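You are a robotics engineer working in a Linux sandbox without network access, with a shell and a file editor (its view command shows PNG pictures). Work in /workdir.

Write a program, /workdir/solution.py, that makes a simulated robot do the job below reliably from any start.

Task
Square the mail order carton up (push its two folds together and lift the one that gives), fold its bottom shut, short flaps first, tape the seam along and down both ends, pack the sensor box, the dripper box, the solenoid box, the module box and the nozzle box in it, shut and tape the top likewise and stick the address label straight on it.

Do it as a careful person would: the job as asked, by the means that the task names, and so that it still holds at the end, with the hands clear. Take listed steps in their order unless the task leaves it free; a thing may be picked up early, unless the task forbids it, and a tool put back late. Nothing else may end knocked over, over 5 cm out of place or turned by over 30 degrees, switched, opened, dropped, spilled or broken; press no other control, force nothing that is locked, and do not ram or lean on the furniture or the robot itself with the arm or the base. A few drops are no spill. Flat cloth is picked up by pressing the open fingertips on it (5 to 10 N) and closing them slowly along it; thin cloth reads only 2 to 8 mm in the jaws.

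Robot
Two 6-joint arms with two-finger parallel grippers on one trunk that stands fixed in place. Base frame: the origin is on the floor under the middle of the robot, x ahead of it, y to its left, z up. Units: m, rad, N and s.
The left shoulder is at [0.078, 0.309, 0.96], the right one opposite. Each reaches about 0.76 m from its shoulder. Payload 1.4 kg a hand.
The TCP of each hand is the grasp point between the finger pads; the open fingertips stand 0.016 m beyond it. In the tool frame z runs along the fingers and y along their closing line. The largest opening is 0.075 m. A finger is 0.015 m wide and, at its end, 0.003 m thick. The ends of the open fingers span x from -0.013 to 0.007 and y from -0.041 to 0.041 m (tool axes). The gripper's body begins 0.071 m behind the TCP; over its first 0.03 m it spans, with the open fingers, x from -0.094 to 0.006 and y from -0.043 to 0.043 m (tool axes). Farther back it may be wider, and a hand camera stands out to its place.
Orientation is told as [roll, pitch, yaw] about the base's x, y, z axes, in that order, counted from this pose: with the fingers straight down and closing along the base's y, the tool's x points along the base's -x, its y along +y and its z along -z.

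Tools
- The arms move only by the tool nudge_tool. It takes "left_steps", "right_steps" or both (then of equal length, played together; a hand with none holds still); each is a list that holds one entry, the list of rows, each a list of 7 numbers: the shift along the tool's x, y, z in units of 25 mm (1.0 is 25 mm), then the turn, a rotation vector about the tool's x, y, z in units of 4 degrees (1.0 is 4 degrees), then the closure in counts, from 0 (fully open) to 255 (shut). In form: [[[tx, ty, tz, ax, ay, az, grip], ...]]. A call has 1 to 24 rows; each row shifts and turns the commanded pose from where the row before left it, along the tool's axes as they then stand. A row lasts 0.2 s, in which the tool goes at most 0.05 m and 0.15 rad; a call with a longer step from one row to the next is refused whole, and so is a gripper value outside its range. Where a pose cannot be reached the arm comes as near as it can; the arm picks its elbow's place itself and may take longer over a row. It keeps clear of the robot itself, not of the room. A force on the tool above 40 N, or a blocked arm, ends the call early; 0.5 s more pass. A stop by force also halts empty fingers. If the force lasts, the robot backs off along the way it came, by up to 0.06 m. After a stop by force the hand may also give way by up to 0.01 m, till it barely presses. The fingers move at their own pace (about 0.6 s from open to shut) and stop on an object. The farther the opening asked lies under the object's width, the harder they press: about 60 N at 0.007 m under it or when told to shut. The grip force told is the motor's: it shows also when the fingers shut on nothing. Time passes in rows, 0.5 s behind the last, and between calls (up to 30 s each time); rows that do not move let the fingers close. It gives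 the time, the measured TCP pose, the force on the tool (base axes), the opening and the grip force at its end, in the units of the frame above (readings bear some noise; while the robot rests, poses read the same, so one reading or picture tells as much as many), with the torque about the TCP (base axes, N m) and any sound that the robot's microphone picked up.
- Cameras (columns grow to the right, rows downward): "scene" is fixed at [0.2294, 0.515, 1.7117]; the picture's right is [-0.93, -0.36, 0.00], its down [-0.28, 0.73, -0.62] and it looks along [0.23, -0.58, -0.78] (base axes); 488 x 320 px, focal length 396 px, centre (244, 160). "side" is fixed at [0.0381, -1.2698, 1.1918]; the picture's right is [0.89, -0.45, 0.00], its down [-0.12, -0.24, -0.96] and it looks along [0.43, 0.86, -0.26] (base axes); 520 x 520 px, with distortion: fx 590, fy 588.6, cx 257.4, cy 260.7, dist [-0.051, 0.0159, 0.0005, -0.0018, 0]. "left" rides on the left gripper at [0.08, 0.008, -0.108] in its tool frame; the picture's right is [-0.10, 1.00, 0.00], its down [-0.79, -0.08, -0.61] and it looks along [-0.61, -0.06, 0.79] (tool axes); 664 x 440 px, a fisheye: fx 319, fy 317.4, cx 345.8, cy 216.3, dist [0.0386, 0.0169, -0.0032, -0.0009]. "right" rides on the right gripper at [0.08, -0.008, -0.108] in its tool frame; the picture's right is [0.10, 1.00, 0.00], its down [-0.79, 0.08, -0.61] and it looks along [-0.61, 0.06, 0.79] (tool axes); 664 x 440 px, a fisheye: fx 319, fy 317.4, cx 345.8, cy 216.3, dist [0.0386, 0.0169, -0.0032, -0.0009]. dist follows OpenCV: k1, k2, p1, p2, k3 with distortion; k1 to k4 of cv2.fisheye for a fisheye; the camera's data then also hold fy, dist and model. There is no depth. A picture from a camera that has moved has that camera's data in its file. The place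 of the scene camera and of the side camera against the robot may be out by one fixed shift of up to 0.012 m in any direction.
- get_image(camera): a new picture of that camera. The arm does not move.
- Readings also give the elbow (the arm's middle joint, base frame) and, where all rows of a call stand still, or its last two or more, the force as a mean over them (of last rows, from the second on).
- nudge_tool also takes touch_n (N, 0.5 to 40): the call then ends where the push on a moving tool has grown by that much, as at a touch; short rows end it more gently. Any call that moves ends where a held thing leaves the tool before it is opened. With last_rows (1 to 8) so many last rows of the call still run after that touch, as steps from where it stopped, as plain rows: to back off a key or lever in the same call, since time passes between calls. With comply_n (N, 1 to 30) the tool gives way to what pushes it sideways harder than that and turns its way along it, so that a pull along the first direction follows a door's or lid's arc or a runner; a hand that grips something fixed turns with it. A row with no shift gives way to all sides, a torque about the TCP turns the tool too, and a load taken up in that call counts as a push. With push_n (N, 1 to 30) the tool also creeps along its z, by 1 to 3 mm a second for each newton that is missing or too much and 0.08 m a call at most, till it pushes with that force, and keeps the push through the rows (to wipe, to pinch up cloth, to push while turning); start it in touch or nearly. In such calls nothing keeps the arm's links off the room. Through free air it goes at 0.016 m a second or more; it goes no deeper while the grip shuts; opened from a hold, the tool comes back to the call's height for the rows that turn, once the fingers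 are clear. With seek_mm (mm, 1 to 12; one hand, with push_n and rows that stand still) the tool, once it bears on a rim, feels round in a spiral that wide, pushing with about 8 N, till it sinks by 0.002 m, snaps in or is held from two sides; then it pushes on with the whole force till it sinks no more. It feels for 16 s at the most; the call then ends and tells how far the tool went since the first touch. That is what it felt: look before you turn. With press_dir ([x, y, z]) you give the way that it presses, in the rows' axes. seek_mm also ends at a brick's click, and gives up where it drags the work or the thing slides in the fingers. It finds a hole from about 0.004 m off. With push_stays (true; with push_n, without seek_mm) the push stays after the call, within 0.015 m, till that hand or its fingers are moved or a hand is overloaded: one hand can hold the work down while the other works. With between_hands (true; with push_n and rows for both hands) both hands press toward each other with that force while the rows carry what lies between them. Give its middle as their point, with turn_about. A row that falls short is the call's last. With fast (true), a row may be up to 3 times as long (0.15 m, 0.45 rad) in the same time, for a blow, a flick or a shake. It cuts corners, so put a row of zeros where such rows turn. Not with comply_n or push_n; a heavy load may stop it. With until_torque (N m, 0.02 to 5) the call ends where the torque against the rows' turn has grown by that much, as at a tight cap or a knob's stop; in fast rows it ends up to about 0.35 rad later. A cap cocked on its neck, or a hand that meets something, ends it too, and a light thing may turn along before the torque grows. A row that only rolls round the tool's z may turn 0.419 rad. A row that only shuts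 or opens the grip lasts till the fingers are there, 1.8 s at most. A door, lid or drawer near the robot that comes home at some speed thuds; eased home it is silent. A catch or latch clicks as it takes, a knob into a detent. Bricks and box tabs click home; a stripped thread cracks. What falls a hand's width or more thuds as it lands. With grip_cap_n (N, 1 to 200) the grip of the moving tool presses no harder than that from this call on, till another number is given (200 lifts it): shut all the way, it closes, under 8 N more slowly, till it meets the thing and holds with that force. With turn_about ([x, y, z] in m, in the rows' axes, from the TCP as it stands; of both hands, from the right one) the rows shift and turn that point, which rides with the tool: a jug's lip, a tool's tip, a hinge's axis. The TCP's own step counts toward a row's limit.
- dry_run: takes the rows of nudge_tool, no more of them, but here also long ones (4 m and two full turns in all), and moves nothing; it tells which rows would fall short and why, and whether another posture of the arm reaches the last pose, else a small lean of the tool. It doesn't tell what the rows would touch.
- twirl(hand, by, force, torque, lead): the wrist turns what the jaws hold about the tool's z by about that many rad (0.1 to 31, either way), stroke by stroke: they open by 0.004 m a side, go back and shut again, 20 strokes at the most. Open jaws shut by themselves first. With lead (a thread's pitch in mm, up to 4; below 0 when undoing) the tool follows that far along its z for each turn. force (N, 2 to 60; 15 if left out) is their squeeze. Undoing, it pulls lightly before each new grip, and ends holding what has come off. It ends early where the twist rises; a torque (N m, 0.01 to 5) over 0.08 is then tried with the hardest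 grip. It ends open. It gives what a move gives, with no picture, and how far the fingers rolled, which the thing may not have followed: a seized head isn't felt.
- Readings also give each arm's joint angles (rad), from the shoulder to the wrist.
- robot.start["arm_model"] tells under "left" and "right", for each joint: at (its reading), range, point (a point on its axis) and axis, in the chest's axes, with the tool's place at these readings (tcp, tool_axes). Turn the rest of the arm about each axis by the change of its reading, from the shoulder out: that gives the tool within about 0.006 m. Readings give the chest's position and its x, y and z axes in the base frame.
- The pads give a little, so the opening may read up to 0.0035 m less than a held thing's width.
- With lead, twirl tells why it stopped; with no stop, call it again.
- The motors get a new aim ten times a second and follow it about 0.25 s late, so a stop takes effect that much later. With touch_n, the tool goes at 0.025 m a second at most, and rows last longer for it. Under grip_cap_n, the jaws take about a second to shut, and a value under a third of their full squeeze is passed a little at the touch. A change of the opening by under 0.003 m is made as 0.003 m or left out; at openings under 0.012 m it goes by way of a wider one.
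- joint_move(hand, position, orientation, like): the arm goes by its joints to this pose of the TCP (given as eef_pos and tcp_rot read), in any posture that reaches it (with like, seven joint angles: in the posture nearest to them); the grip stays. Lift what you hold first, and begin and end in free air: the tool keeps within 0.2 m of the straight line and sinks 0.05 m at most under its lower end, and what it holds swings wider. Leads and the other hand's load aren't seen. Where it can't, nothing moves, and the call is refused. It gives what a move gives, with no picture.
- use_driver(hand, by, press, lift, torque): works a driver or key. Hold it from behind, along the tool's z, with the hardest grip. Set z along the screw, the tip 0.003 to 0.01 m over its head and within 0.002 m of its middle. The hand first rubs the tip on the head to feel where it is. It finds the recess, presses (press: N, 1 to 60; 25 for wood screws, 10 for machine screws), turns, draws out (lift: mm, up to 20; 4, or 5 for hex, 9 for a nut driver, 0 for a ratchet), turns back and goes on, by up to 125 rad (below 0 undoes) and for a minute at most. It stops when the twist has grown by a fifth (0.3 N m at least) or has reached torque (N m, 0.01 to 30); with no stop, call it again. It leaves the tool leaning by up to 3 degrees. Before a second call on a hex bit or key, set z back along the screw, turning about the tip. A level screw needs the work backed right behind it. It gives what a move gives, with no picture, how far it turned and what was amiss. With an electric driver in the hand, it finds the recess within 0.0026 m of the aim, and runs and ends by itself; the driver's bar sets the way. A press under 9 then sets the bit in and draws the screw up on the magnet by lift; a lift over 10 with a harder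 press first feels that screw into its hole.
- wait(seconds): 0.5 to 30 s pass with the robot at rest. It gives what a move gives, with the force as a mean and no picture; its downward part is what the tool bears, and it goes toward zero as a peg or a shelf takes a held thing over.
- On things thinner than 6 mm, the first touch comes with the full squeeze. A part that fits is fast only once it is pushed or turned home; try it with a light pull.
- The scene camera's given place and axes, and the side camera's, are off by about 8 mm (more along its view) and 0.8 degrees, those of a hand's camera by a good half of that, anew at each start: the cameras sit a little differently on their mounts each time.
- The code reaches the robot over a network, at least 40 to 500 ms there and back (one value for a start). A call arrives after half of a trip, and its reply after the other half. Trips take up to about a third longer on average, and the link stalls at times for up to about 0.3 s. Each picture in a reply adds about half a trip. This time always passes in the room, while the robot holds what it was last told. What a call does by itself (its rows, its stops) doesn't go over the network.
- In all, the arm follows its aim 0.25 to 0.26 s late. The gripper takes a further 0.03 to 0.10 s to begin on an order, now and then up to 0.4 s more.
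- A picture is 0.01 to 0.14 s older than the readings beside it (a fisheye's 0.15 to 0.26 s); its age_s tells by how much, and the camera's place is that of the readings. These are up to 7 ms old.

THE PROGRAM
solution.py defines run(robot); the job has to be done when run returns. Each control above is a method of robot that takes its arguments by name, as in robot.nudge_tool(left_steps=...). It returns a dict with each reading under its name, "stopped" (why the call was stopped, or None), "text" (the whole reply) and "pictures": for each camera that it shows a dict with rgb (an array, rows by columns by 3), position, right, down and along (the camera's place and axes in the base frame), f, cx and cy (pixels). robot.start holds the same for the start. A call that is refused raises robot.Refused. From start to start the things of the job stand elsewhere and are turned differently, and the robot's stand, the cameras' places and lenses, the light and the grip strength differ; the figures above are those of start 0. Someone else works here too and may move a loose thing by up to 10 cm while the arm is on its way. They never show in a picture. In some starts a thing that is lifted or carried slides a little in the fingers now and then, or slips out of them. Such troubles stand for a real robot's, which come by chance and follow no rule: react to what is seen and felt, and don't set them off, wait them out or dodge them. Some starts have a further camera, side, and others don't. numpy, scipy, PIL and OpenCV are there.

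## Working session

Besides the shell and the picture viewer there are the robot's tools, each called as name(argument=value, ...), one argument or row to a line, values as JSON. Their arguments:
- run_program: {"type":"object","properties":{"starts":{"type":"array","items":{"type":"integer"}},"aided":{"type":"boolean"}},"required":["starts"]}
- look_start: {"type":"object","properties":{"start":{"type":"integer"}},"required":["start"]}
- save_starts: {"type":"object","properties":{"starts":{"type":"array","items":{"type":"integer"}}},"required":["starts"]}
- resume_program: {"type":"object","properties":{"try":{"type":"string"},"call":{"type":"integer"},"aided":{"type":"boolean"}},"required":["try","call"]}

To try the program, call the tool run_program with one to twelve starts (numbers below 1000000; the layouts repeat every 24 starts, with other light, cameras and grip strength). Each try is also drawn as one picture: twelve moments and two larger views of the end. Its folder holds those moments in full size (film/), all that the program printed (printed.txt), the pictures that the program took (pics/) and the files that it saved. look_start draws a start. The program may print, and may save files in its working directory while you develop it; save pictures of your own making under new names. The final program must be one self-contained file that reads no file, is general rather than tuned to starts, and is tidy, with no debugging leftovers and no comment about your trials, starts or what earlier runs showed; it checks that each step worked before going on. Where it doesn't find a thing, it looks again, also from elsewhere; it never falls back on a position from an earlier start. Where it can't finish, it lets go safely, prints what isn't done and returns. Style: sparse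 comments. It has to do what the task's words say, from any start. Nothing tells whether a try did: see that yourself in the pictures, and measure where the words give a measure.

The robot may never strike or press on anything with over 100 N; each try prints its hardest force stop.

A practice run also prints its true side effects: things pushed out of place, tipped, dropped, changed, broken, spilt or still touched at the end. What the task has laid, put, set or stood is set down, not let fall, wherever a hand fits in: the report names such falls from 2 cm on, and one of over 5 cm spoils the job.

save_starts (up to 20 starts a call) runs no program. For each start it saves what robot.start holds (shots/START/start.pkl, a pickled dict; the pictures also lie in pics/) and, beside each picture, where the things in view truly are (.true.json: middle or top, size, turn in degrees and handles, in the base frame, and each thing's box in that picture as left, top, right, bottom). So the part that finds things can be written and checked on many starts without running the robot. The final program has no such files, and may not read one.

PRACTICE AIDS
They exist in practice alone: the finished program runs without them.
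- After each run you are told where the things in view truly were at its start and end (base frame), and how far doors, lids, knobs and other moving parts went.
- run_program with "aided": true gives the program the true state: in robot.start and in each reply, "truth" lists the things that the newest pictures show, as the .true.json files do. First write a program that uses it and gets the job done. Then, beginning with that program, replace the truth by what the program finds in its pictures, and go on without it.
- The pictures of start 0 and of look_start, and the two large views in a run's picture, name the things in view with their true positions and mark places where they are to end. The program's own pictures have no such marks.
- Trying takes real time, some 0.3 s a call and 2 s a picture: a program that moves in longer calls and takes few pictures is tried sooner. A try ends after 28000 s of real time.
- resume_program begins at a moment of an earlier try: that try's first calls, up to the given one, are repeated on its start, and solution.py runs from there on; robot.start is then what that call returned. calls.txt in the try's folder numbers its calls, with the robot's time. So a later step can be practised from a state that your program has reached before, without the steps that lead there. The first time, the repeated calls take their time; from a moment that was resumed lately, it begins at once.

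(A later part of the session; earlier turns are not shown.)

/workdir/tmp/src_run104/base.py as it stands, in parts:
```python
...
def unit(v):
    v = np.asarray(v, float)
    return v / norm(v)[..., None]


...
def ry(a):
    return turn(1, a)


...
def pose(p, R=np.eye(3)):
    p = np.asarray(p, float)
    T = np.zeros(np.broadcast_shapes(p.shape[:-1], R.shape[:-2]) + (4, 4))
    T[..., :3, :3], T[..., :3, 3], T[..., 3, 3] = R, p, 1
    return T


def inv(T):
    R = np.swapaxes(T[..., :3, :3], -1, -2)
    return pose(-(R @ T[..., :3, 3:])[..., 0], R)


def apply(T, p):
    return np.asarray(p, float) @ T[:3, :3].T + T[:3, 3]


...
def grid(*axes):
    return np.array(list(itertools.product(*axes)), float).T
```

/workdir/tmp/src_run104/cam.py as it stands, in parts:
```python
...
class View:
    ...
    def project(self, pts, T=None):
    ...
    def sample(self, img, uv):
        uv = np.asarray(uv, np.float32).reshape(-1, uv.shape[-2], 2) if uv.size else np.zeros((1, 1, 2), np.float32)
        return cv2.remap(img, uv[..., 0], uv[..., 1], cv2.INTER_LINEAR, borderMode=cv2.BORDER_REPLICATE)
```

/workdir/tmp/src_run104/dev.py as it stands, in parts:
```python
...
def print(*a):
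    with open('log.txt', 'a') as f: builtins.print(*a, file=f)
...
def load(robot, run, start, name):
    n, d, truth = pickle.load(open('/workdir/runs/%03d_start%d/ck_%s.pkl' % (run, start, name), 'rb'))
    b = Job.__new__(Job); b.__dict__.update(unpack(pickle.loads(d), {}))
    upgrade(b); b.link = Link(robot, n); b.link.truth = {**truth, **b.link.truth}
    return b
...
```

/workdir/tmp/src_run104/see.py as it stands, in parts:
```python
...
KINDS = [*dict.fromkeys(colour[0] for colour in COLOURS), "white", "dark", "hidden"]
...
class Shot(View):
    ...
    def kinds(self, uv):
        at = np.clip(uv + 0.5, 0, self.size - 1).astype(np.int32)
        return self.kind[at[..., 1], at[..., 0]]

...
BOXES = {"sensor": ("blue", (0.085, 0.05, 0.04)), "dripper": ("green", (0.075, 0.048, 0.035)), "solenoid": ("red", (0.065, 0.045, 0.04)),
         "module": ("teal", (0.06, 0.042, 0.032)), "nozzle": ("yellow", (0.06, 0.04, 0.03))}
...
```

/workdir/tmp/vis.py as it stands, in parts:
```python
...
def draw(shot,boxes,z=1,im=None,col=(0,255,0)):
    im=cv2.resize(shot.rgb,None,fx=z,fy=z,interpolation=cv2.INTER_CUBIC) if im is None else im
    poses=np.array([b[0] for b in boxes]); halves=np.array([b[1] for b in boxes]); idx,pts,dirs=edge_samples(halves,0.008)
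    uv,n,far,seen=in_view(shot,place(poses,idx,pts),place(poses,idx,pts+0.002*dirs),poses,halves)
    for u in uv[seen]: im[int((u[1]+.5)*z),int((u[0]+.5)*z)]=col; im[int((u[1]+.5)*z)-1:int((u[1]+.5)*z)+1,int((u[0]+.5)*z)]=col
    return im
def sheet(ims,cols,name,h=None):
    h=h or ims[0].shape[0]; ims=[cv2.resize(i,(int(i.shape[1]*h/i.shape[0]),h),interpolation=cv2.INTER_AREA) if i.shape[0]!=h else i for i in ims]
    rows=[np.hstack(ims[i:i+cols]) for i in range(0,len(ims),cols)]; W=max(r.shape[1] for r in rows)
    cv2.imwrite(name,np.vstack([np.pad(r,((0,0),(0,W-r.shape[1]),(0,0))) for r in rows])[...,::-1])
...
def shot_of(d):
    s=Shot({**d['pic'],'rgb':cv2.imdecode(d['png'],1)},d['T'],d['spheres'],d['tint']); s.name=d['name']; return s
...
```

```bash
cd /workdir
cat > tmp/h3.py <<'E'
import sys,time; sys.path.insert(0,'/workdir/tmp')
from vis import *
from builtins import print
H=pickle.load(open('/workdir/tmp/held.pkl','rb')); R=[]
def looks(d,shift=np.eye(4)):
    sh=shot_of(d); half=d['things'][d['holds'][0]][1]; P=d['tools']['left']@shift@inv(d['grasp'])
    pts=apply(P,grid(np.linspace(-0.9,0.9,25),np.linspace(-0.7,0.7,9),np.linspace(-0.9,0.9,9)).T*half)
    tone=cv2.GaussianBlur(sh.tone,(0,0),2)-cv2.GaussianBlur(sh.tone,(0,0),8)
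    return sh.sample(tone,sh.project(pts))[0].ravel()
for (r,s,d,_),(r2,s2,e,_) in zip(H,H[1:]):
    if (r,s)==(r2,s2) and d['holds'][0]==e['holds'][0] and e['n']-d['n']<9:
        a=looks(d); R.append([np.corrcoef(a,looks(e,T))[0,1] for T in (np.eye(4),pose([0.002,0,0]),pose([0.005,0,0]),pose([0,0,0.01]),pose([0,0,0.02],ry(0.5)))]+[r,s,d['n']])
R=np.array(R); print(len(R)); print(np.percentile(R[:,:5],[0,1,5,25,50,75,95,100],axis=0).round(2)); print(R[np.argsort(R[:,0])[:8]][:,[0,5,6,7]].round(2))
E
python3 tmp/h3.py; sed -n 300,390p src/see.py
```

```text
221
[[-0.55 -0.51 -0.38 -0.44 -0.25]
 [-0.12  0.   -0.35 -0.37 -0.18]
 [ 0.58  0.27 -0.3  -0.35 -0.12]
 [ 0.79  0.49 -0.17 -0.26 -0.01]
 [ 0.89  0.59 -0.   -0.16  0.04]
 [ 0.95  0.66  0.21  0.02  0.12]
 [ 0.98  0.73  0.51  0.45  0.47]
 [ 0.99  0.84  0.88  0.8   0.68]]
[[ -0.55 103.    91.   658.  ]
 [ -0.24  91.    31.   594.  ]
 [ -0.13  98.    57.   621.  ]
 [ -0.08 101.    86.   624.  ]
 [  0.01  98.    49.   619.  ]
 [  0.27  91.    31.   531.  ]
 [  0.32 101.    74.   609.  ]
 [  0.33 101.    80.   653.  ]]


def find_board(shots, centre, reach, guess=None):
    points = face_points(*zip(BOARD), 120)
    return find(shots, [BOARD], ("white",), points, worth(white=1, grey=0), TABLE,
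                [*area(centre, reach, 0.03), around(0, 0.6, 0.15)], guess, (0.02, 0.01, 0.006))


def find_thing(shots, name, *where):
    if name in BOXES:
        return find_box(shots, name, *where)
    return {"gun": find_gun, "feeder": find_feeder, "board": find_board}[name](shots, *where)


def find_edge(shots, points, way, places):
    """Where the table begins, going one way from these points."""
    probe = np.vstack([points + off * way for off in (0.005, 0.015, 0.025, -0.005, -0.015, -0.025)])
    gains = np.repeat([worth(0, table=1), worth(0, table=-1)], len(probe) // 2, 0)
    return scan(shots, probe, gains, lambda X: pose(X * way), [places])[0][0][0]


def altered(carton, x):
    """The carton shifted, turned and sheared by the first four of x, and its upper flaps bent by the rest."""
    M, flaps = pose(carton.middle[:3, 3]), carton.flaps.copy()
    flaps[carton.upper, :len(x) - 4] += x[4:]
    carton = carton.but(shear=carton.shear + x[3], flaps=flaps)
    return carton.but(T=M @ planar(x) @ inv(M) @ carton.T)


def flap_evidence(shots, carton, wall, angles):
    """How well the pictures bear out each of these angles of an upper flap."""
    end, (poses, halves) = carton.upper, carton.plates()
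    k, out = 4 + 4 * end + wall, 2 * end - 1
    hinge = poses[wall] @ pose(out * halves[wall, 0] * EX)
    frames, wide = hinge @ pose(np.zeros(3), ry(-out * angles)), halves[k, 1]
    free, sides = grid((FLAP,), np.linspace(-0.92, 0.92, 18) * wide, (0,)).T, grid(np.linspace(0.03, FLAP, 7), (-wide, wide), (0,)).T
    local, dirs = np.vstack([free, sides]) * [out, 1, 1], np.repeat([EY, EX], [len(free), len(sides)], 0)
    points, ahead, inner = ((p @ np.swapaxes(frames[:, :3, :3], 1, 2) + frames[:, None, :3, 3]).reshape(-1, 3)
                            for p in (local, local + 0.002 * dirs, local * [0.93, 0.93, 1]))
    total = np.zeros(len(points))
    for shot in shots:
        uv, normal, far, seen = in_view(shot, points, ahead, np.delete(poses, k, 0), np.delete(halves, k, 0))
        if seen.any():
            span = np.maximum(0.003 * shot.f[0] / far[seen], 1.5)
            _, strength, open_view = shot.edges(uv[seen], normal[seen], span, CARD_COLOURS, np.zeros(seen.sum(), bool))
            total[seen] += (np.sqrt(strength) - 0.45) * open_view + 0.7 * np.minimum(ON_CARD[shot.kinds(shot.project(inner[seen]))], 0)
    return total.reshape(len(angles), -1).mean(1)


def find_carton(shots, guess, reach, turn, bent=True):
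    """The carton near where and how it is expected, and the share of its outline found."""
    halves = guess.plates()[1]
    springy = bent and not guess.stands and not guess.taped and guess.shear > FLAT
    open_top = guess.stands and guess.taped <= guess.upper
    sigma = [0.015, 0.015, 0.1, 0.2 if springy else 1e-4 if guess.shear == FLAT else 0.04]

    def scanned(carton):
        M = pose(carton.middle[:3, 3])
        points = face_points(inv(M) @ carton.plates()[0], halves, 240)
        x, score = scan(shots, points, ON_CARD, lambda X: M @ planar(X), [*area((0, 0), reach, 0.024), around(0, turn, 0.14)])[0]
        return altered(carton, np.r_[x, 0]), score

    def fitted(carton, sigma, spans, inner=False):
        x, _, share = fit(shots, lambda x: altered(carton, x).plates()[0], halves, sigma, CARD_COLOURS, spans, inner=inner)
        return altered(carton, x), share

    shears = np.unique(np.maximum(guess.shear + np.array([0, -0.3, 0.3, -0.6, -0.9, -1.2, -3] if springy else [0]), FLAT))
    starts = guess, surest(scanned(guess.but(shear=shear)) for shear in shears)[0]
    carton = surest(fitted(start, sigma, (0.016, 0.008, 0.005)) for start in starts)[0]
    if open_top and bent:
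        angles = np.arange(-21, 142, 3) * D2R
        for wall in (0, 2, 1, 3) * 2:
            doubt = np.minimum(((angles - guess.flaps[guess.upper, wall]) / 0.6) ** 2, 1)
            carton = carton.folded(carton.upper, (wall,), angles[np.argmax(flap_evidence(shots, carton, wall, angles) - 0.15 * doubt)])
    carton, share = fitted(carton, sigma + [0.05] * 4 * open_top, (0.008, 0.004, 0.003), carton.stands)
    return carton.but(shear=FLAT) if carton.shear < 0.12 else carton, share


def tape_contrast(shot, S, along, up, normal):
    """How much the seam's band differs from the card beside it on a patch of the shut carton; 0 where that isn't in view."""
    x, z, y = grid(along, up, (-0.042, -0.035, -0.01, 0, 0.01, 0.035, 0.042))
    points, band = apply(S, np.c_[x, y, z]), np.abs(y) < 0.02
    uv = shot.project(points)
    seen = ~among("dark", "hidden")[shot.kinds(uv)] & (unit(shot.T[:3, 3] - points) @ S[:3, :3] @ normal > 0.15)
    if min((seen & band).sum(), (seen & ~band).sum()) < 6:
        return 0.0
    tone = shot.sample(shot.tone, uv)[0]
    return norm(np.median(tone[seen & band], 0) - np.median(tone[seen & ~band], 0))
```

```bash
cd /workdir && cat > tmp/h3.py <<'E'
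import sys,time; sys.path.insert(0,'/workdir/tmp')
from vis import *
from builtins import print
H=pickle.load(open('/workdir/tmp/held.pkl','rb')); R=[]; ims={}
def looks(d,sh,shift=np.eye(4)):
    half=d['things'][d['holds'][0]][1]; P=d['tools']['left']@shift@inv(d['grasp'])
    pts=apply(P,grid(*[np.linspace(-0.8,0.8,9)]*3).T*half)
    t=sh.sample(cv2.GaussianBlur(sh.tone,(0,0),7),sh.project(pts))[0]*[2,2,1]
    return unit((t-t.mean(0)).ravel())
for (r,s,d,_),(r2,s2,e,_) in zip(H,H[1:]):
    if (r,s)==(r2,s2) and d['holds'][0]==e['holds'][0] and e['n']-d['n']<9:
        A,B=shot_of(d),shot_of(e); a=looks(d,A); R.append([a@looks(e,B,T) for T in (np.eye(4),pose([0.005,0,0]),pose([0,0,0.01]),pose([0,0,-0.02],ry(0.5)),pose([0,0,-0.02],ry(-0.5)))]+[r,s,d['n']])
        ims[len(R)-1]=[A.rgb[20:300,200:480],B.rgb[20:300,200:480]]
R=np.array(R); print(len(R)); print(np.percentile(R[:,:5],[0,1,5,25,50,75,95,100],axis=0).round(2)); k=np.argsort(R[:,0])[:8]; print(R[k][:,[0,5,6,7]].round(2))
sheet([ims[i][j] for j in (0,1) for i in k],8,'tmp/o.png',150)
E
python3 tmp/h3.py
```

```text
221
[[-0.2  -0.24 -0.26  0.06 -0.02]
 [-0.02 -0.06 -0.12  0.12  0.12]
 [ 0.79  0.2   0.04  0.24  0.28]
 [ 0.95  0.74  0.52  0.34  0.39]
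 [ 0.96  0.85  0.77  0.4   0.45]
 [ 0.97  0.88  0.85  0.44  0.57]
 [ 0.98  0.92  0.91  0.56  0.75]
 [ 0.99  0.98  0.98  0.65  0.82]]
[[ -0.2   91.    43.   595.  ]
 [ -0.17 101.    80.   653.  ]
 [ -0.03 103.    91.   618.  ]
 [  0.05  91.    44.   610.  ]
 [  0.62  98.    54.   616.  ]
 [  0.63  91.    31.   531.  ]
 [  0.64 103.    95.   691.  ]
 [  0.67  98.    62.   580.  ]]
```

View /workdir/tmp/o.png

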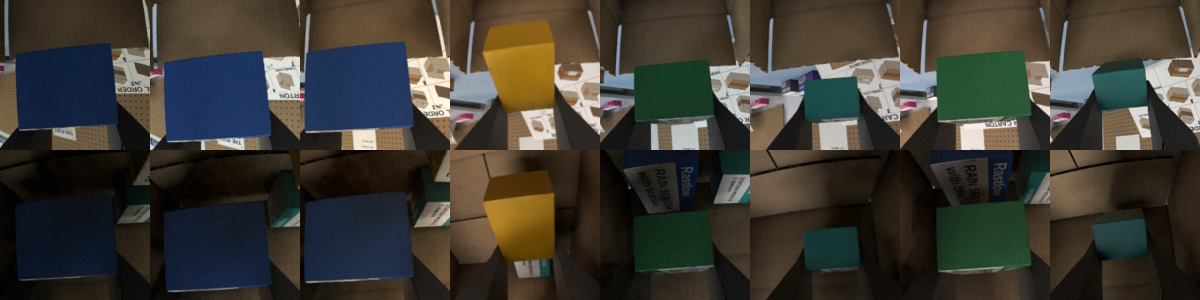

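```bash
cd /workdir && cat > tmp/h4.py <<'E'
import sys,time; sys.path.insert(0,'/workdir/tmp')
from vis import *
from builtins import print
H=pickle.load(open('/workdir/tmp/held.pkl','rb')); R=[]; ims=[]
def overhang(shot,name,P,half):
    corners=shot.project(apply(P,grid(*[(-1,1)]*3).T*half)); (left,top),(right,_)=corners.min(0),corners.max(0)
    uv=grid(left+(right-left)*np.linspace(0.1,0.9,20),top-np.arange(25,50,3)).T
    return np.mean(shot.kinds(uv)==KINDS.index(BOXES[name][0]))
last=None
for r,s,d,_ in H:
    if last and last[:2]==(r,s) and d['n']-last[2]<9: continue
    last=r,s,d['n']
    A=shot_of(d); name=d['holds'][0]; half=d['things'][name][1]; P=d['tools']['left']@inv(d['grasp'])
    R.append([overhang(A,name,P,half),r,s,d['n']]); ims.append(draw(A,[(P,half)])[0:280,200:480] if R[-1][0]>0 else None)
R=np.array(R); print(len(R),(R[:,0]>0).sum()); k=np.argsort(-R[:,0])[:min(16,(R[:,0]>0).sum())]; print(*['%.2f %d/%d:%d;'%tuple(x) for x in R[k]])
sheet([ims[i] for i in k],8,'tmp/o.png',150)
E
python3 tmp/h4.py
```

```text
539 15
0.96 98/65:585; 0.83 103/92:138; 0.51 107/141:673; 0.26 104/123:580; 0.19 101/76:640; 0.15 104/132:610; 0.13 98/52:603; 0.06 91/27:666; 0.05 101/89:109; 0.05 107/159:591; 0.04 107/145:642; 0.03 85/12:131; 0.03 101/76:122; 0.01 98/71:657; 0.01 101/81:584;
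```

View /workdir/tmp/o.png

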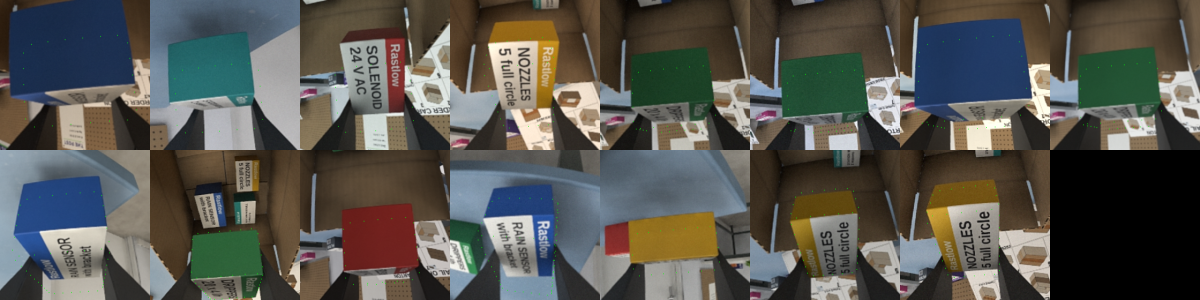

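```bash
cd /workdir && wc -l src/*.py && grep -n "    def \|^def \|^class " src/job.py
```

```text
    78 src/aid.py
   412 src/arm.py
    93 src/base.py
    52 src/cam.py
    91 src/carton.py
    96 src/dev.py
   314 src/eyes.py
  1212 src/job.py
    68 src/kin.py
   387 src/see.py
  2803 total
19:def on_table(place):
23:def standing(place):
29:def floor_frame(carton):
35:def end_walls(F):
39:def over_slot(F, T):
45:def gun_grasp(tilt, flip):
53:class Job(Eyes, Aided):
54:    def __init__(self, link):
62:    def taped(self):
65:    def flat_plan(self):
84:    def place_flat(self, place):
111:    def pin_way(self, c):
128:    def pin_layer(self, way):
141:    def fold_way(self, c, angles, gap, partner):
156:    def square(self):
193:    def pinch(self, arm, force):
197:    def carry_way(self, flaps, choices):
217:    def carry(self, arm, way, load=None):
239:    def slide(self, start, target, flaps):
247:    def slide_carton(self, target):
252:    def tumble(self, start, turn, target):
260:    def stand_up(self, end, place):
272:    def tip_way(self, arm, tips, normals, states, touched, partner, what, broadside=np.zeros(3)):
281:    def flap_way(self, arm, wall, states, offs, partner, along):
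288:    def by_side(self, walls):
291:    def crease_way(self, wall, holder=None):
314:    def break_crease(self, wall, holder=None):
343:    def press_flaps(self, walls, lasts, force, aside=0.0):
367:    def let_go(self, ways):
372:    def shut_short_flaps(self):
378:    def latch_short_flaps(self):
389:    def shut_long_flaps(self):
395:    def reach_both(self, goals, gap=None):
402:    def foot_frame(self):
407:    def carton_place(self):
411:    def wall_way(self, arm, frames, high, offs, what):
429:    def herd(self, start, target):
449:    def lay_down(self):
478:    def gun_ways(self, gun, grasp):
482:    def rate_gun(self, guns, cost):
490:    def gun_picks(self):
496:    def take_gun(self, gun, grasp):
510:    def hold_gun(self, grasp):
516:    def check_gun(self):
528:    def put_gun(self, gun):
540:    def move_gun(self, spots, cost):
552:    def gun_is_ready(self):
556:    def stage_gun(self):
572:    def return_gun(self):
578:    def seam_frame(self):
584:    def rolling(self, S, along, up, tilt):
590:    def press_top(self, options, gap, partner, cost, force=20, check=False):
614:    def brace(self, partner, force=20):
622:    def lift_off(self, arm, height=0.06):
626:    def roller(self, S):
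629:    def roll(self, S, along, up, tilt, push=(0, 0), speed=0.04):
639:    def start_tape(self, S):
671:    def end_tape(self, S):
702:    def can_tape(self):
707:    def tape_shows(self):
722:    def tape(self):
744:    def box_grasps(self, name):
754:    def box_balls(self, name, grasp):
760:    def rate_grasps(self, arm, name, T, carton=None):
767:    def take_box(self, arm, name, P, grasp):
780:    def slot_grasps(self, name, carton):
789:    def slot(self, name, carton):
794:    def free_spots(self, name):
817:    def restage(self, name):
839:    def box_lane(self, name):
853:    def drag_box(self, name, lane):
872:    def set_down(self, arm):
887:    def packing_grasp(self, name, carton):
894:    def in_the_way(self, name):
899:    def work_zone(self):
904:    def clear_work_zone(self):
912:    def slot_way(self, name, grasp):
928:    def pack_box(self, name):
954:    def label_spot(self):
958:    def label_way(self, spot, grasp):
964:    def label_pick(self, place):
979:    def take_label(self):
1019:    def stick_label(self):
1056:    def clear_of(self, arm, way):
1061:    def approach(self, arm, way, gap=None, within=0.003):
1066:    def back_off(self, arm):
1088:    def track_down(self, name):
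1097:    def recover(self):
1114:    def stands_at(self, place, slack=1):
1117:    def opening_step(self):
1127:    def closing_step(self, end):
1144:    def next_step(self):
1185:    def attempt(self, words, method, *arguments):
1194:    def work(self):
```

```bash
cd /workdir && sed -n 735,965p src/job.py
```

```text
            self.see_carton()
            self.tag = 'tape top'  #dev
            if not (self.tape_shows() and whole) and self.strips < 3:
                raise Failed("the tape doesn't show all along the seam and down both ends")
        except Failed:
            self.carton = self.carton.but(taped=self.taped - 1)
            raise
        self.strips, self.long_flaps_shut = 0, False

    def box_grasps(self, name):
        """Tool poses in a box's frame that take it from above, and what each costs."""
        half = self.things[name][1]
        turns = np.arange(4) if half[0] < 0.033 else np.array([0, 2])
        tilt, turn, along = grid(np.arange(-55, 56, 5) * D2R, turns, (-0.022, -0.011, 0, 0.011, 0.022))
        spot = np.c_[along, 0 * along, 0 * along + max(0.023 - half[2], half[2] - 0.014)]
        G = pose(np.zeros(3), rz(turn * math.pi / 2)) @ pose(spot, aimed(0, tilt))
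        keep = np.abs(along) < half[turn.astype(int) % 2] - 0.007
        return G[keep], (0.2 * np.abs(tilt) + 15 * np.abs(along) + 0.5 * (turn % 2))[keep]

    def box_balls(self, name, grasp):
        half = self.things[name][1]
        size = 0.7 * half[2]
        centres = grid((-1, 0, 1), (-1, 1), (-1, 1)).T * (half - 0.8 * size)
        return np.c_[apply(inv(grasp), centres), np.full(len(centres), size)]

    def rate_grasps(self, arm, name, T, carton=None):
        """Scores tool poses at which the open hand comes down on a box."""
        table, *rest = self.fixed((name,))
        ways = pose([[0, 0, 0], [0, 0, 0.04]]) @ T.reshape(-1, 1, 4, 4)
        score = self.rate(arm, ways, rest + (carton or self.carton).boxes(), [table], 0.075, False, keep=2500)
        return score.reshape(T.shape[:-2])

    def take_box(self, arm, name, P, grasp):
        T = P @ grasp
        self.approach(arm, [pose(0.045 * EZ) @ T, T], 0.075)
        T = self.glance(arm, name) @ T
        self.follow({arm: [pose(0.04 * EZ) @ T, T]}, 0.06)
        self.jaws({arm: 0}, grip_cap_n=14)
        print('took', name, arm.gap, arm.force)  #dev
        if arm.gap < 0.02:
            self.doubtful.add(name)
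            raise Failed("the fingers have missed the %s box" % name)
        arm.holds, arm.held, self.grasp = name, self.box_balls(name, grasp), grasp
        self.follow({arm: pose(0.045 * EZ) @ T}, 0.08)

    def slot_grasps(self, name, carton):
        """The grasps with which the left hand can set a box into its slot, and what each costs."""
        G, cost = self.box_grasps(name)
        F, T = floor_frame(carton), self.slot(name, carton) @ G
        gap = 2 * self.things[name][1][1] + 0.006
        score = self.rate(self.left, np.stack([over_slot(F, T), T], 1), end_walls(F), (), gap, False) - 9 * (np.abs(G[:, 1, 1]) < 0.5)
        keep = score > min(0.5, score.max() - 0.15)
        return G[keep], cost[keep] - score[keep]

    def slot(self, name, carton):
        along, row, under = SPARE_SLOT if name == self.in_spare_slot else SLOTS[name]
        below = 0 if under in (None, self.in_spare_slot) else 2 * self.things[under][1][2]
        return floor_frame(carton) @ pose([along, row, below + self.things[name][1][2]])

    def free_spots(self, name):
        """Places on the table for a box, and what each is worth: most where it is out of the way and ready to be packed.

        A box that stands on end is set on an edge, from where it lies down.
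        """
        L, half = self.left, self.things[name][1]
        tips, more = ((-0.8, 0.8), 0.02) if half[2] > half[0] else ((0,), 0)
        x, y, twist, tip = grid(np.arange(self.edge + 0.045 + more, 0.68, 0.025), np.arange(-0.1, self.rims[1] - 0.04 - more, 0.025), (-0.5, 0, 0.5), tips)
        A = rz(np.arctan2(y - L.base[1], x - L.base[0]) + twist) @ ry(tip)
        spots = pose(np.c_[x, y, TABLE + np.abs(A[:, 2]) @ half], A)
        rim = grid((-1, 0, 1), (-1, 0, 1), (0,)).T * half @ np.swapaxes(spots[:, :3, :3], 1, 2) + spots[:, None, :3, 3]
        room = box_distance(rim, self.everything((name, "table"))).min(-1) - more
        aside = box_distance(rim, self.work_zone()).min(-1) > 0.02
        keep = (room > 0.022) & (norm(spots[:, :3, 3] - self.things[name][0][:3, 3]) > 0.02)
        if not keep.any():
            raise Failed("there is no free spot for the %s box" % name)
        spots, packing = spots[keep], standing(PACKING)
        G, cost = self.slot_grasps(name, packing)
        ready = self.rate_grasps(L, name, spots[:, None] @ G[np.argsort(cost)[:4]], packing).max(1)
        worth = np.maximum(ready, -1) + (2 * aside + 8 * np.minimum(room, 0.045) + 0.5 * y)[keep]
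        worth -= 8 * np.maximum(norm(spots[:, :2, 3] - L.base[:2]) - 0.55, 0)
        return np.vstack([spots, spots @ pose(np.zeros(3), rz(math.pi))]), np.tile(worth, 2)

    def restage(self, name):
        """Moves a box to a better spot."""
        P = self.things[name][0]
        spots, worth = self.free_spots(name)
        G, cost = self.box_grasps(name)
        plans = []
        for arm in self.arms:
            picks = self.rate_grasps(arm, name, P @ G)
            some = np.argsort(cost - 2 * picks)[:20]
            best = np.argsort(30 * np.maximum(norm(spots[:, :2, 3] - arm.base[:2]) - 0.62, 0) - worth)[:120]
            score = np.minimum(self.rate_grasps(arm, name, spots[best, None] @ G[some]), picks[some])
            total = score + (2 * picks - cost)[some] + worth[best, None] - 9 * (score < 0.2)
            i, j = np.unravel_index(total.argmax(), total.shape)
            plans.append((total[i, j], score[i, j], arm, G[some[j]]))
        _, score, arm, grasp = max(plans, key=lambda plan: plan[0])
        print('restage', name, arm.hand, score.round(2), 'at', grasp[:3, 3], 'tilt', (math.acos(-grasp[2, 2]) / D2R) // 1)  #dev
        if score < 0.2 and (lane := self.box_lane(name)).any():
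            self.drag_box(name, lane)
        elif score > -0.2:
            self.take_box(arm, name, P, grasp)
            self.set_down(arm)

    def box_lane(self, name):
        """Shifts that lead a box over free table to where a hand can take it better."""
        P, half = self.things[name]
        far, heading = grid(np.arange(5) * 0.03, np.arange(16) * math.pi / 8)
        lanes = np.linspace(0, far[:, None] * rz(heading)[..., 0], 6, axis=1)
        foot = lanes[:, :, None] + apply(P, grid((-1, 0, 1), (-1, 0, 1), (-1,)).T * half)
        room = np.minimum(box_distance(foot, self.everything((name, "table"))), np.minimum(foot[..., 0] - self.edge, self.rims[1] - foot[..., 1])).min(-1)
        lanes = lanes[room.min(1) > min(room[0, 0], 0.008) - 0.002]
        T = P @ self.box_grasps(name)[0]
        score = np.array([max(self.rate_grasps(arm, name, pose(end) @ T).max() for arm in self.arms) for end in lanes[:, -1]])
        k = np.argmax(np.minimum(score, 0.8) - 3 * norm(lanes[:, -1]))
        print('lane', name, P[:2, 3], lanes[k, -1], score[0].round(2), '->', score[k].round(2))  #dev
        return lanes[k]

    def drag_box(self, name, lane):
        """Draws a box along with a fingertip on its top."""
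        P, half = self.things[name]
        top = apply(P, half * EZ)
        arm = min(self.arms, key=lambda arm: norm(arm.base - top))
        heading, lean, roll = grid(np.arange(-40, 41, 10), np.arange(10, 81, 5), np.arange(-90, 91, 30)) * D2R
        options = tip_pose(top + np.vstack([0.04 * EZ, lane]), aimed(arm.heading(top) + heading, lean, roll)[:, None])
        way = options[self.choose(arm, options, self.everything((name,)), (), 0, False, 0.3 * lean, "dragging a box")]
        self.approach(arm, way, 0)
        way = self.glance(arm, name) @ way
        self.follow({arm: way[1]}, 0.04)
        arm.push = -5 * EZ
        self.settle(arm)
        arm.push = 1.5 * unit(lane[-1]) - 5 * EZ
        self.follow({arm: way[2:]}, 0.03)
        self.things[name] = pose(lane[-1]) @ self.things[name][0], half
        self.lift_off(arm)
        self.seek(name)

    def set_down(self, arm):
        name, grasp = arm.holds, self.grasp
        spots, worth = self.free_spots(name)
        score = self.rate_grasps(arm, name, spots @ grasp)
        spot = spots[np.argmax(score + worth - 9 * (score < 0) + 9 * np.minimum(score, 0))]
        print('   to', spot[:2, 3])  #dev
        self.approach(arm, [pose(0.04 * EZ) @ spot @ grasp, spot @ grasp], within=0.004)
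        self.aid_note('carry', arm)  #dev
        self.follow({arm: pose(-0.002 * EZ) @ spot @ grasp}, 0.05)
        self.jaws({arm: 0.075})
        arm.release()
        self.things[name] = spot, self.things[name][1]
        self.follow({arm: pose(0.05 * EZ) @ arm.goal}, 0.1)
        self.seek(name, self.shoot(arm, "scene"))

    def packing_grasp(self, name, carton):
        """The best grasp that takes a box from where it lies to its slot, and its score."""
        G, cost = self.slot_grasps(name, carton)
        score = self.rate_grasps(self.left, name, self.things[name][0] @ np.stack([G, pose(np.zeros(3), rz(math.pi)) @ G]), carton)
        turned, k = np.unravel_index(np.argmax(2 * score - cost), score.shape)
        return self.things[name][0] @ pose(np.zeros(3), rz(turned * math.pi)), G[k], score[turned, k]

    def in_the_way(self, name):
        P, half = self.things[name]
        near = box_distance(apply(P, grid((-1, 0, 1), (-1, 0, 1), (0,)).T * half), self.work_zone()).min() < 0.005
        return near or self.packing_grasp(name, standing(PACKING))[2] < 0.3

    def work_zone(self):
        half = np.array([LONG / 2 + 0.015, WIDE / 2 + 0.015, 0.1])
        zone = [(on_table(place), half) for place in (SHORT_FLAPS, TAPING, TIPPING, PACKING)]
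        return zone + [(self.carton.T, np.array([HIGH_LONG + FLAP, LONG / 2 + 0.025, 0.1]))] * bool(self.carton.shear < 0.5)

    def clear_work_zone(self):
        """Moves the boxes that are in the way, or that couldn't be taken later, to spots beside the work."""
        for _ in range(4):
            for name in sorted(SLOTS, key=lambda name: -self.things[name][0][1, 3]):
                if self.in_the_way(name):
                    self.restage(name)
        self.cleared = True

    def slot_way(self, name, grasp):
        """Tool poses from above the open carton down to a box's slot, with the hand's camera inside the near flap."""
        L, F, T = self.left, floor_frame(self.carton), self.slot(name, self.carton) @ grasp
        last = over_slot(F, T)
        heights = np.linspace(0.238, last[2, 3] - FLOOR, 9)
        rows = (inv(F) @ T)[1, 3] * np.clip((0.203 - heights) / 0.09, 0, 1)
        s, lean = grid(np.arange(-0.03, 0.081, 0.005), np.arange(15, 61, 5) * D2R)
        options = F @ np.array([pose(np.c_[s, 0 * s + y, 0 * s + z], aimed(0, lean)) for y, z in zip(rows, heights)])
        options[-1] = last
        held, L.held = L.held, self.box_balls(name, grasp)
        try:
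            way = self.thread(L, options, [end_walls(F)] * 9, [()] * 9, 2 * self.things[name][1][1], what="reaching into the carton")
        finally:
            L.held = held
        return np.concatenate([way, [T]])

    def pack_box(self, name):
        L = self.left
        P, grasp, score = self.packing_grasp(name, self.carton)
        print('pack', name, score.round(2), 'tilt', (math.acos(-grasp[2, 2]) / D2R) // 1, grasp[:3, 3])  #dev
        if score < 0:
            return self.restage(name)
        way = self.slot_way(name, grasp)
        self.take_box(L, name, P, grasp)
        self.clear_of(L, way)
        self.reach(L, way[0])
        self.confirm(L)
        self.follow({L: way[1:-1]}, 0.08)
        self.refine(L, within=0.002)
        self.aid_note('carry', L)  #dev
        self.follow({L: pose(-0.002 * EZ) @ way[-1]}, 0.04)
        errs(self)  #dev
        if (L.T - way[-1])[2, 3] > 0.016:
            self.in_spare_slot = self.in_spare_slot or name
            self.follow({L: way[-2::-1]}, 0.1)
            raise Failed("the %s box doesn't go down into its place" % name)
        self.jaws({L: L.gap + 0.009})
        L.release()
        self.packed.add(name)
        self.follow({L: way[-2::-1]}, 0.1)
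        self.aid_note('packed', L)  #dev

    def label_spot(self):
        """Where the label's middle goes: on the right half of the top, its long side along the seam."""
        return self.foot_frame() @ pose([0, -0.04, 2 * HIGH_LONG + 1.5 * CARD])

    def label_way(self, spot, grasp):
        """Tool poses that touch the label's far edge down, lay it flat from there and draw away."""
        steps = ((0.076, 0.1, 25), (0.076, 0.07, 25), (0.077, 0.056, 25), (0.089, 0.038, 25), (0.096, 0.02, 25), (0.098, 0.009, 27),
                 (0.098, 0.014, 27), (0.135, 0.022, 27), (0.14, 0.08, 27))
        return np.stack([spot @ tip_pose([LABEL[0] - back, 0, up], ry(pitch * D2R) @ grasp) for back, up, pitch in steps], -3)

    def label_pick(self, place):
        """The worth, poses and grasp of the left hand's best way to the label, if the carton stands at this place."""
```

```bash
cd /workdir && sed -n 1056,1212p src/job.py
```

```text
    def clear_of(self, arm, way):
        """Parks the other hand if it is in this one's way."""
        if self.clearance(arm, arm.solve(np.array(way))[0], ()).min() < 0.05:
            self.park(self.other(arm))

    def approach(self, arm, way, gap=None, within=0.003):
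        self.clear_of(arm, way)
        self.reach(arm, way[0], gap)
        self.refine(arm, within=within)

    def back_off(self, arm):
        """Draws a hand a little away from what it touches."""
        arm.push, arm.point, arm.goal = None, TIP * EZ, arm.T
        if arm.holds == "carton" or arm.holds == "label" and self.label_laid:
            self.jaws({arm: 0.03}, grip_cap_n=200)
            arm.release()
        elif arm.holds in (*BOXES, "gun"):
            self.jaws({arm: 0})
            if arm.gap < 0.008:
                self.doubtful.add(arm.holds)
                arm.release()
        elif not arm.holds and arm.grip > 250 and arm.gap > 0.008:
            self.jaws({arm: 0.075})
        if self.clearance(arm, arm.q, self.everything()) < 0.012:
            ways = unit(grid((-1, 0, 1), (-1, 0, 1), (0.01, 1, 3)).T - 0.5 * arm.T[:3, 2])
            options = pose(ways[:, None] * np.array([0.015, 0.03, 0.05])[:, None]) @ arm.T
            q, margin = arm.solve(options)
            room = np.minimum(self.clearance(arm, q, self.everything()), 0.03)
            self.follow({arm: options[np.argmax(room.sum(1) + 0.3 * np.minimum(margin.min(1), 0))]}, 0.06)
        if not arm.synced:
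            self.sync(arm)

    def track_down(self, name):
        """Finds a thing anew; a box that is nowhere on the table may have slipped into the carton."""
        try:
            self.seek(name)
        except Failed:
            if not (name in BOXES and self.carton.stands and self.carton.upper and self.shows_inside(name)):
                raise
            self.packed.add(name)

    def recover(self):
        """Takes the hands off the work, and finds the carton and whatever else may have moved anew."""
        for arm in self.arms:
            self.back_off(arm)
        if not self.unknown:
            for arm in self.arms:
                if arm.holds not in (None, "gun"):
                    self.park(arm)
            self.see_carton()
            shots = self.shoot("scene")
            for name in ("gun", "feeder", *BOXES):
                if name in (*self.packed, self.left.holds, self.right.holds) or not (name in self.doubtful or self.is_gone(shots, name)):
                    continue
                if name != "feeder" or not (self.label_laid or self.left.holds):
                    self.track_down(name)
        self.unsure = False

    def stands_at(self, place, slack=1):
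        return np.all(np.abs(self.carton_place() - place) < np.multiply(slack, [0.013, 0.013, 0.08]))

    def opening_step(self):
        c = self.carton
        if not self.cleared:
            return "make room", self.clear_work_zone
        if c.shear < 20 * D2R and (place := self.flat_plan()) is not None:
            return "slide the flat carton into reach", self.place_flat, place
        if not c.stands and c.shear < 70 * D2R:
            return "square the carton up", self.square
        return "stand the carton up", self.stand_up, 0, (0.455, -0.12, -62 * D2R)

    def closing_step(self, end):
        flaps, name = self.carton.flaps[end] / D2R, ("bottom", "top")[end]
        place = TAPING if end or flaps[1::2].min() > 78 or flaps[::2].max() > 15 else SHORT_FLAPS
        if self.long_flaps_shut and flaps[::2].min() > 38:
            return ("tape the " + name, self.tape) if self.can_tape() else ("slide the carton round", self.herd, self.foot_frame(), TAPING)
        if not self.stands_at(place, 1 + 2 * (flaps.max() > 15 and (end or place is SHORT_FLAPS))) and flaps[::2].max() < 15:
            return "slide the carton to close the " + name, self.slide_carton, place
        if flaps[::2].max() < 15 and flaps[1::2].min() < 78:
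            for wall in (1, 3):
                if flaps[wall] < 15:
                    return "bend a short %s flap" % name, self.break_crease, wall
            return "fold the short %s flaps" % name, (self.shut_short_flaps, self.latch_short_flaps)[end]
        for wall in (0, 2):
            if flaps[wall] < 15:
                return "bend a long %s flap" % name, self.break_crease, wall
        return "fold the long %s flaps" % name, self.shut_long_flaps

    def next_step(self):
        """What is to be done now, going by the state of things: words, a method and its arguments."""
        c = self.carton
        if self.unsure:
            return "look things over", self.recover
        for arm in self.arms:
            if arm.holds == "gun":
                return "lay the tape gun down", self.put_gun, self.gun_spot
            if arm.holds in BOXES:
                return "set the %s box down" % arm.holds, self.set_down, arm
        if self.given_up:
            return None if self.gun_home or self.gun_spot is None else ("put the tape gun back", self.return_gun)
        if not self.calibrated:
            return "find the flat carton", self.calibrate
        if self.unknown:
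            return "find the things on the table", self.survey
        for name in SLOTS:
            P, half = self.things[name]
            if name not in self.packed and P[2, 3] > TABLE + half[::2].min() + 0.004:
                return "lay the %s box flat" % name, self.restage, name
        if self.taped < 2 and not self.gun_is_ready():
            return "turn the tape gun round", self.stage_gun
        if self.taped == 0:
            return self.closing_step(0) if c.stands else self.opening_step()
        if self.taped == 1:
            if not c.stands:
                return "stand the carton on its bottom", self.stand_up, 1, PACKING
            if not c.upper:
                return ("tip the carton over", self.lay_down) if self.stands_at(TIPPING, (3.4, 2, 2)) else ("slide the carton round", self.herd, self.foot_frame(), TIPPING)
            for name in SLOTS:
                if name not in self.packed:
                    if not self.stands_at(PACKING, 1 + bool(self.packed)):
                        return "slide the carton to pack it", self.slide_carton, PACKING
                    return "pack the %s box" % name, self.pack_box, name
            return self.closing_step(1)
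        if not self.gun_home:
            return "put the tape gun back", self.return_gun
        if not self.labelled:
            return ("stick the label on", self.stick_label) if self.left.holds or self.label_laid else ("take the label", self.take_label)
        return None

    def attempt(self, words, method, *arguments):
        self.aid_step(words)  #dev
        try:
            method(*arguments)
        except (Failed, ValueError, self.link.Refused) as error:
            print("Couldn't %s: %s" % (words, error))
            if not isinstance(error, Failed): import traceback; print(traceback.format_exc())  #dev
            self.unsure = True

    def work(self):
        tries = collections.Counter()
        while step := self.next_step():
            tries[step[0]] += 1
            if tries[step[0]] <= (4 if self.unsure else 10):
                self.attempt(*step)
                tries["look things over"] *= self.unsure
            elif self.given_up:
                break
            else:
                print("Gave up trying to", step[0])
                self.given_up, self.unsure, tries = True, False, collections.Counter()
        for arm in self.arms:
            self.attempt("draw back", self.back_off, arm)
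            self.attempt("draw back", self.park, arm)
        left = [*["shutting and taping the bottom"] * (self.taped < 1), *("packing the %s box" % name for name in SLOTS if name not in self.packed),
                *["shutting and taping the top"] * (self.taped < 2), *["the label"] * (not self.labelled),
                *["putting the tape gun back"] * (self.gun_spot is not None and not self.gun_home)]
        print("Not done: " + ", ".join(left) if left else "The carton is packed, taped and labelled.")
```

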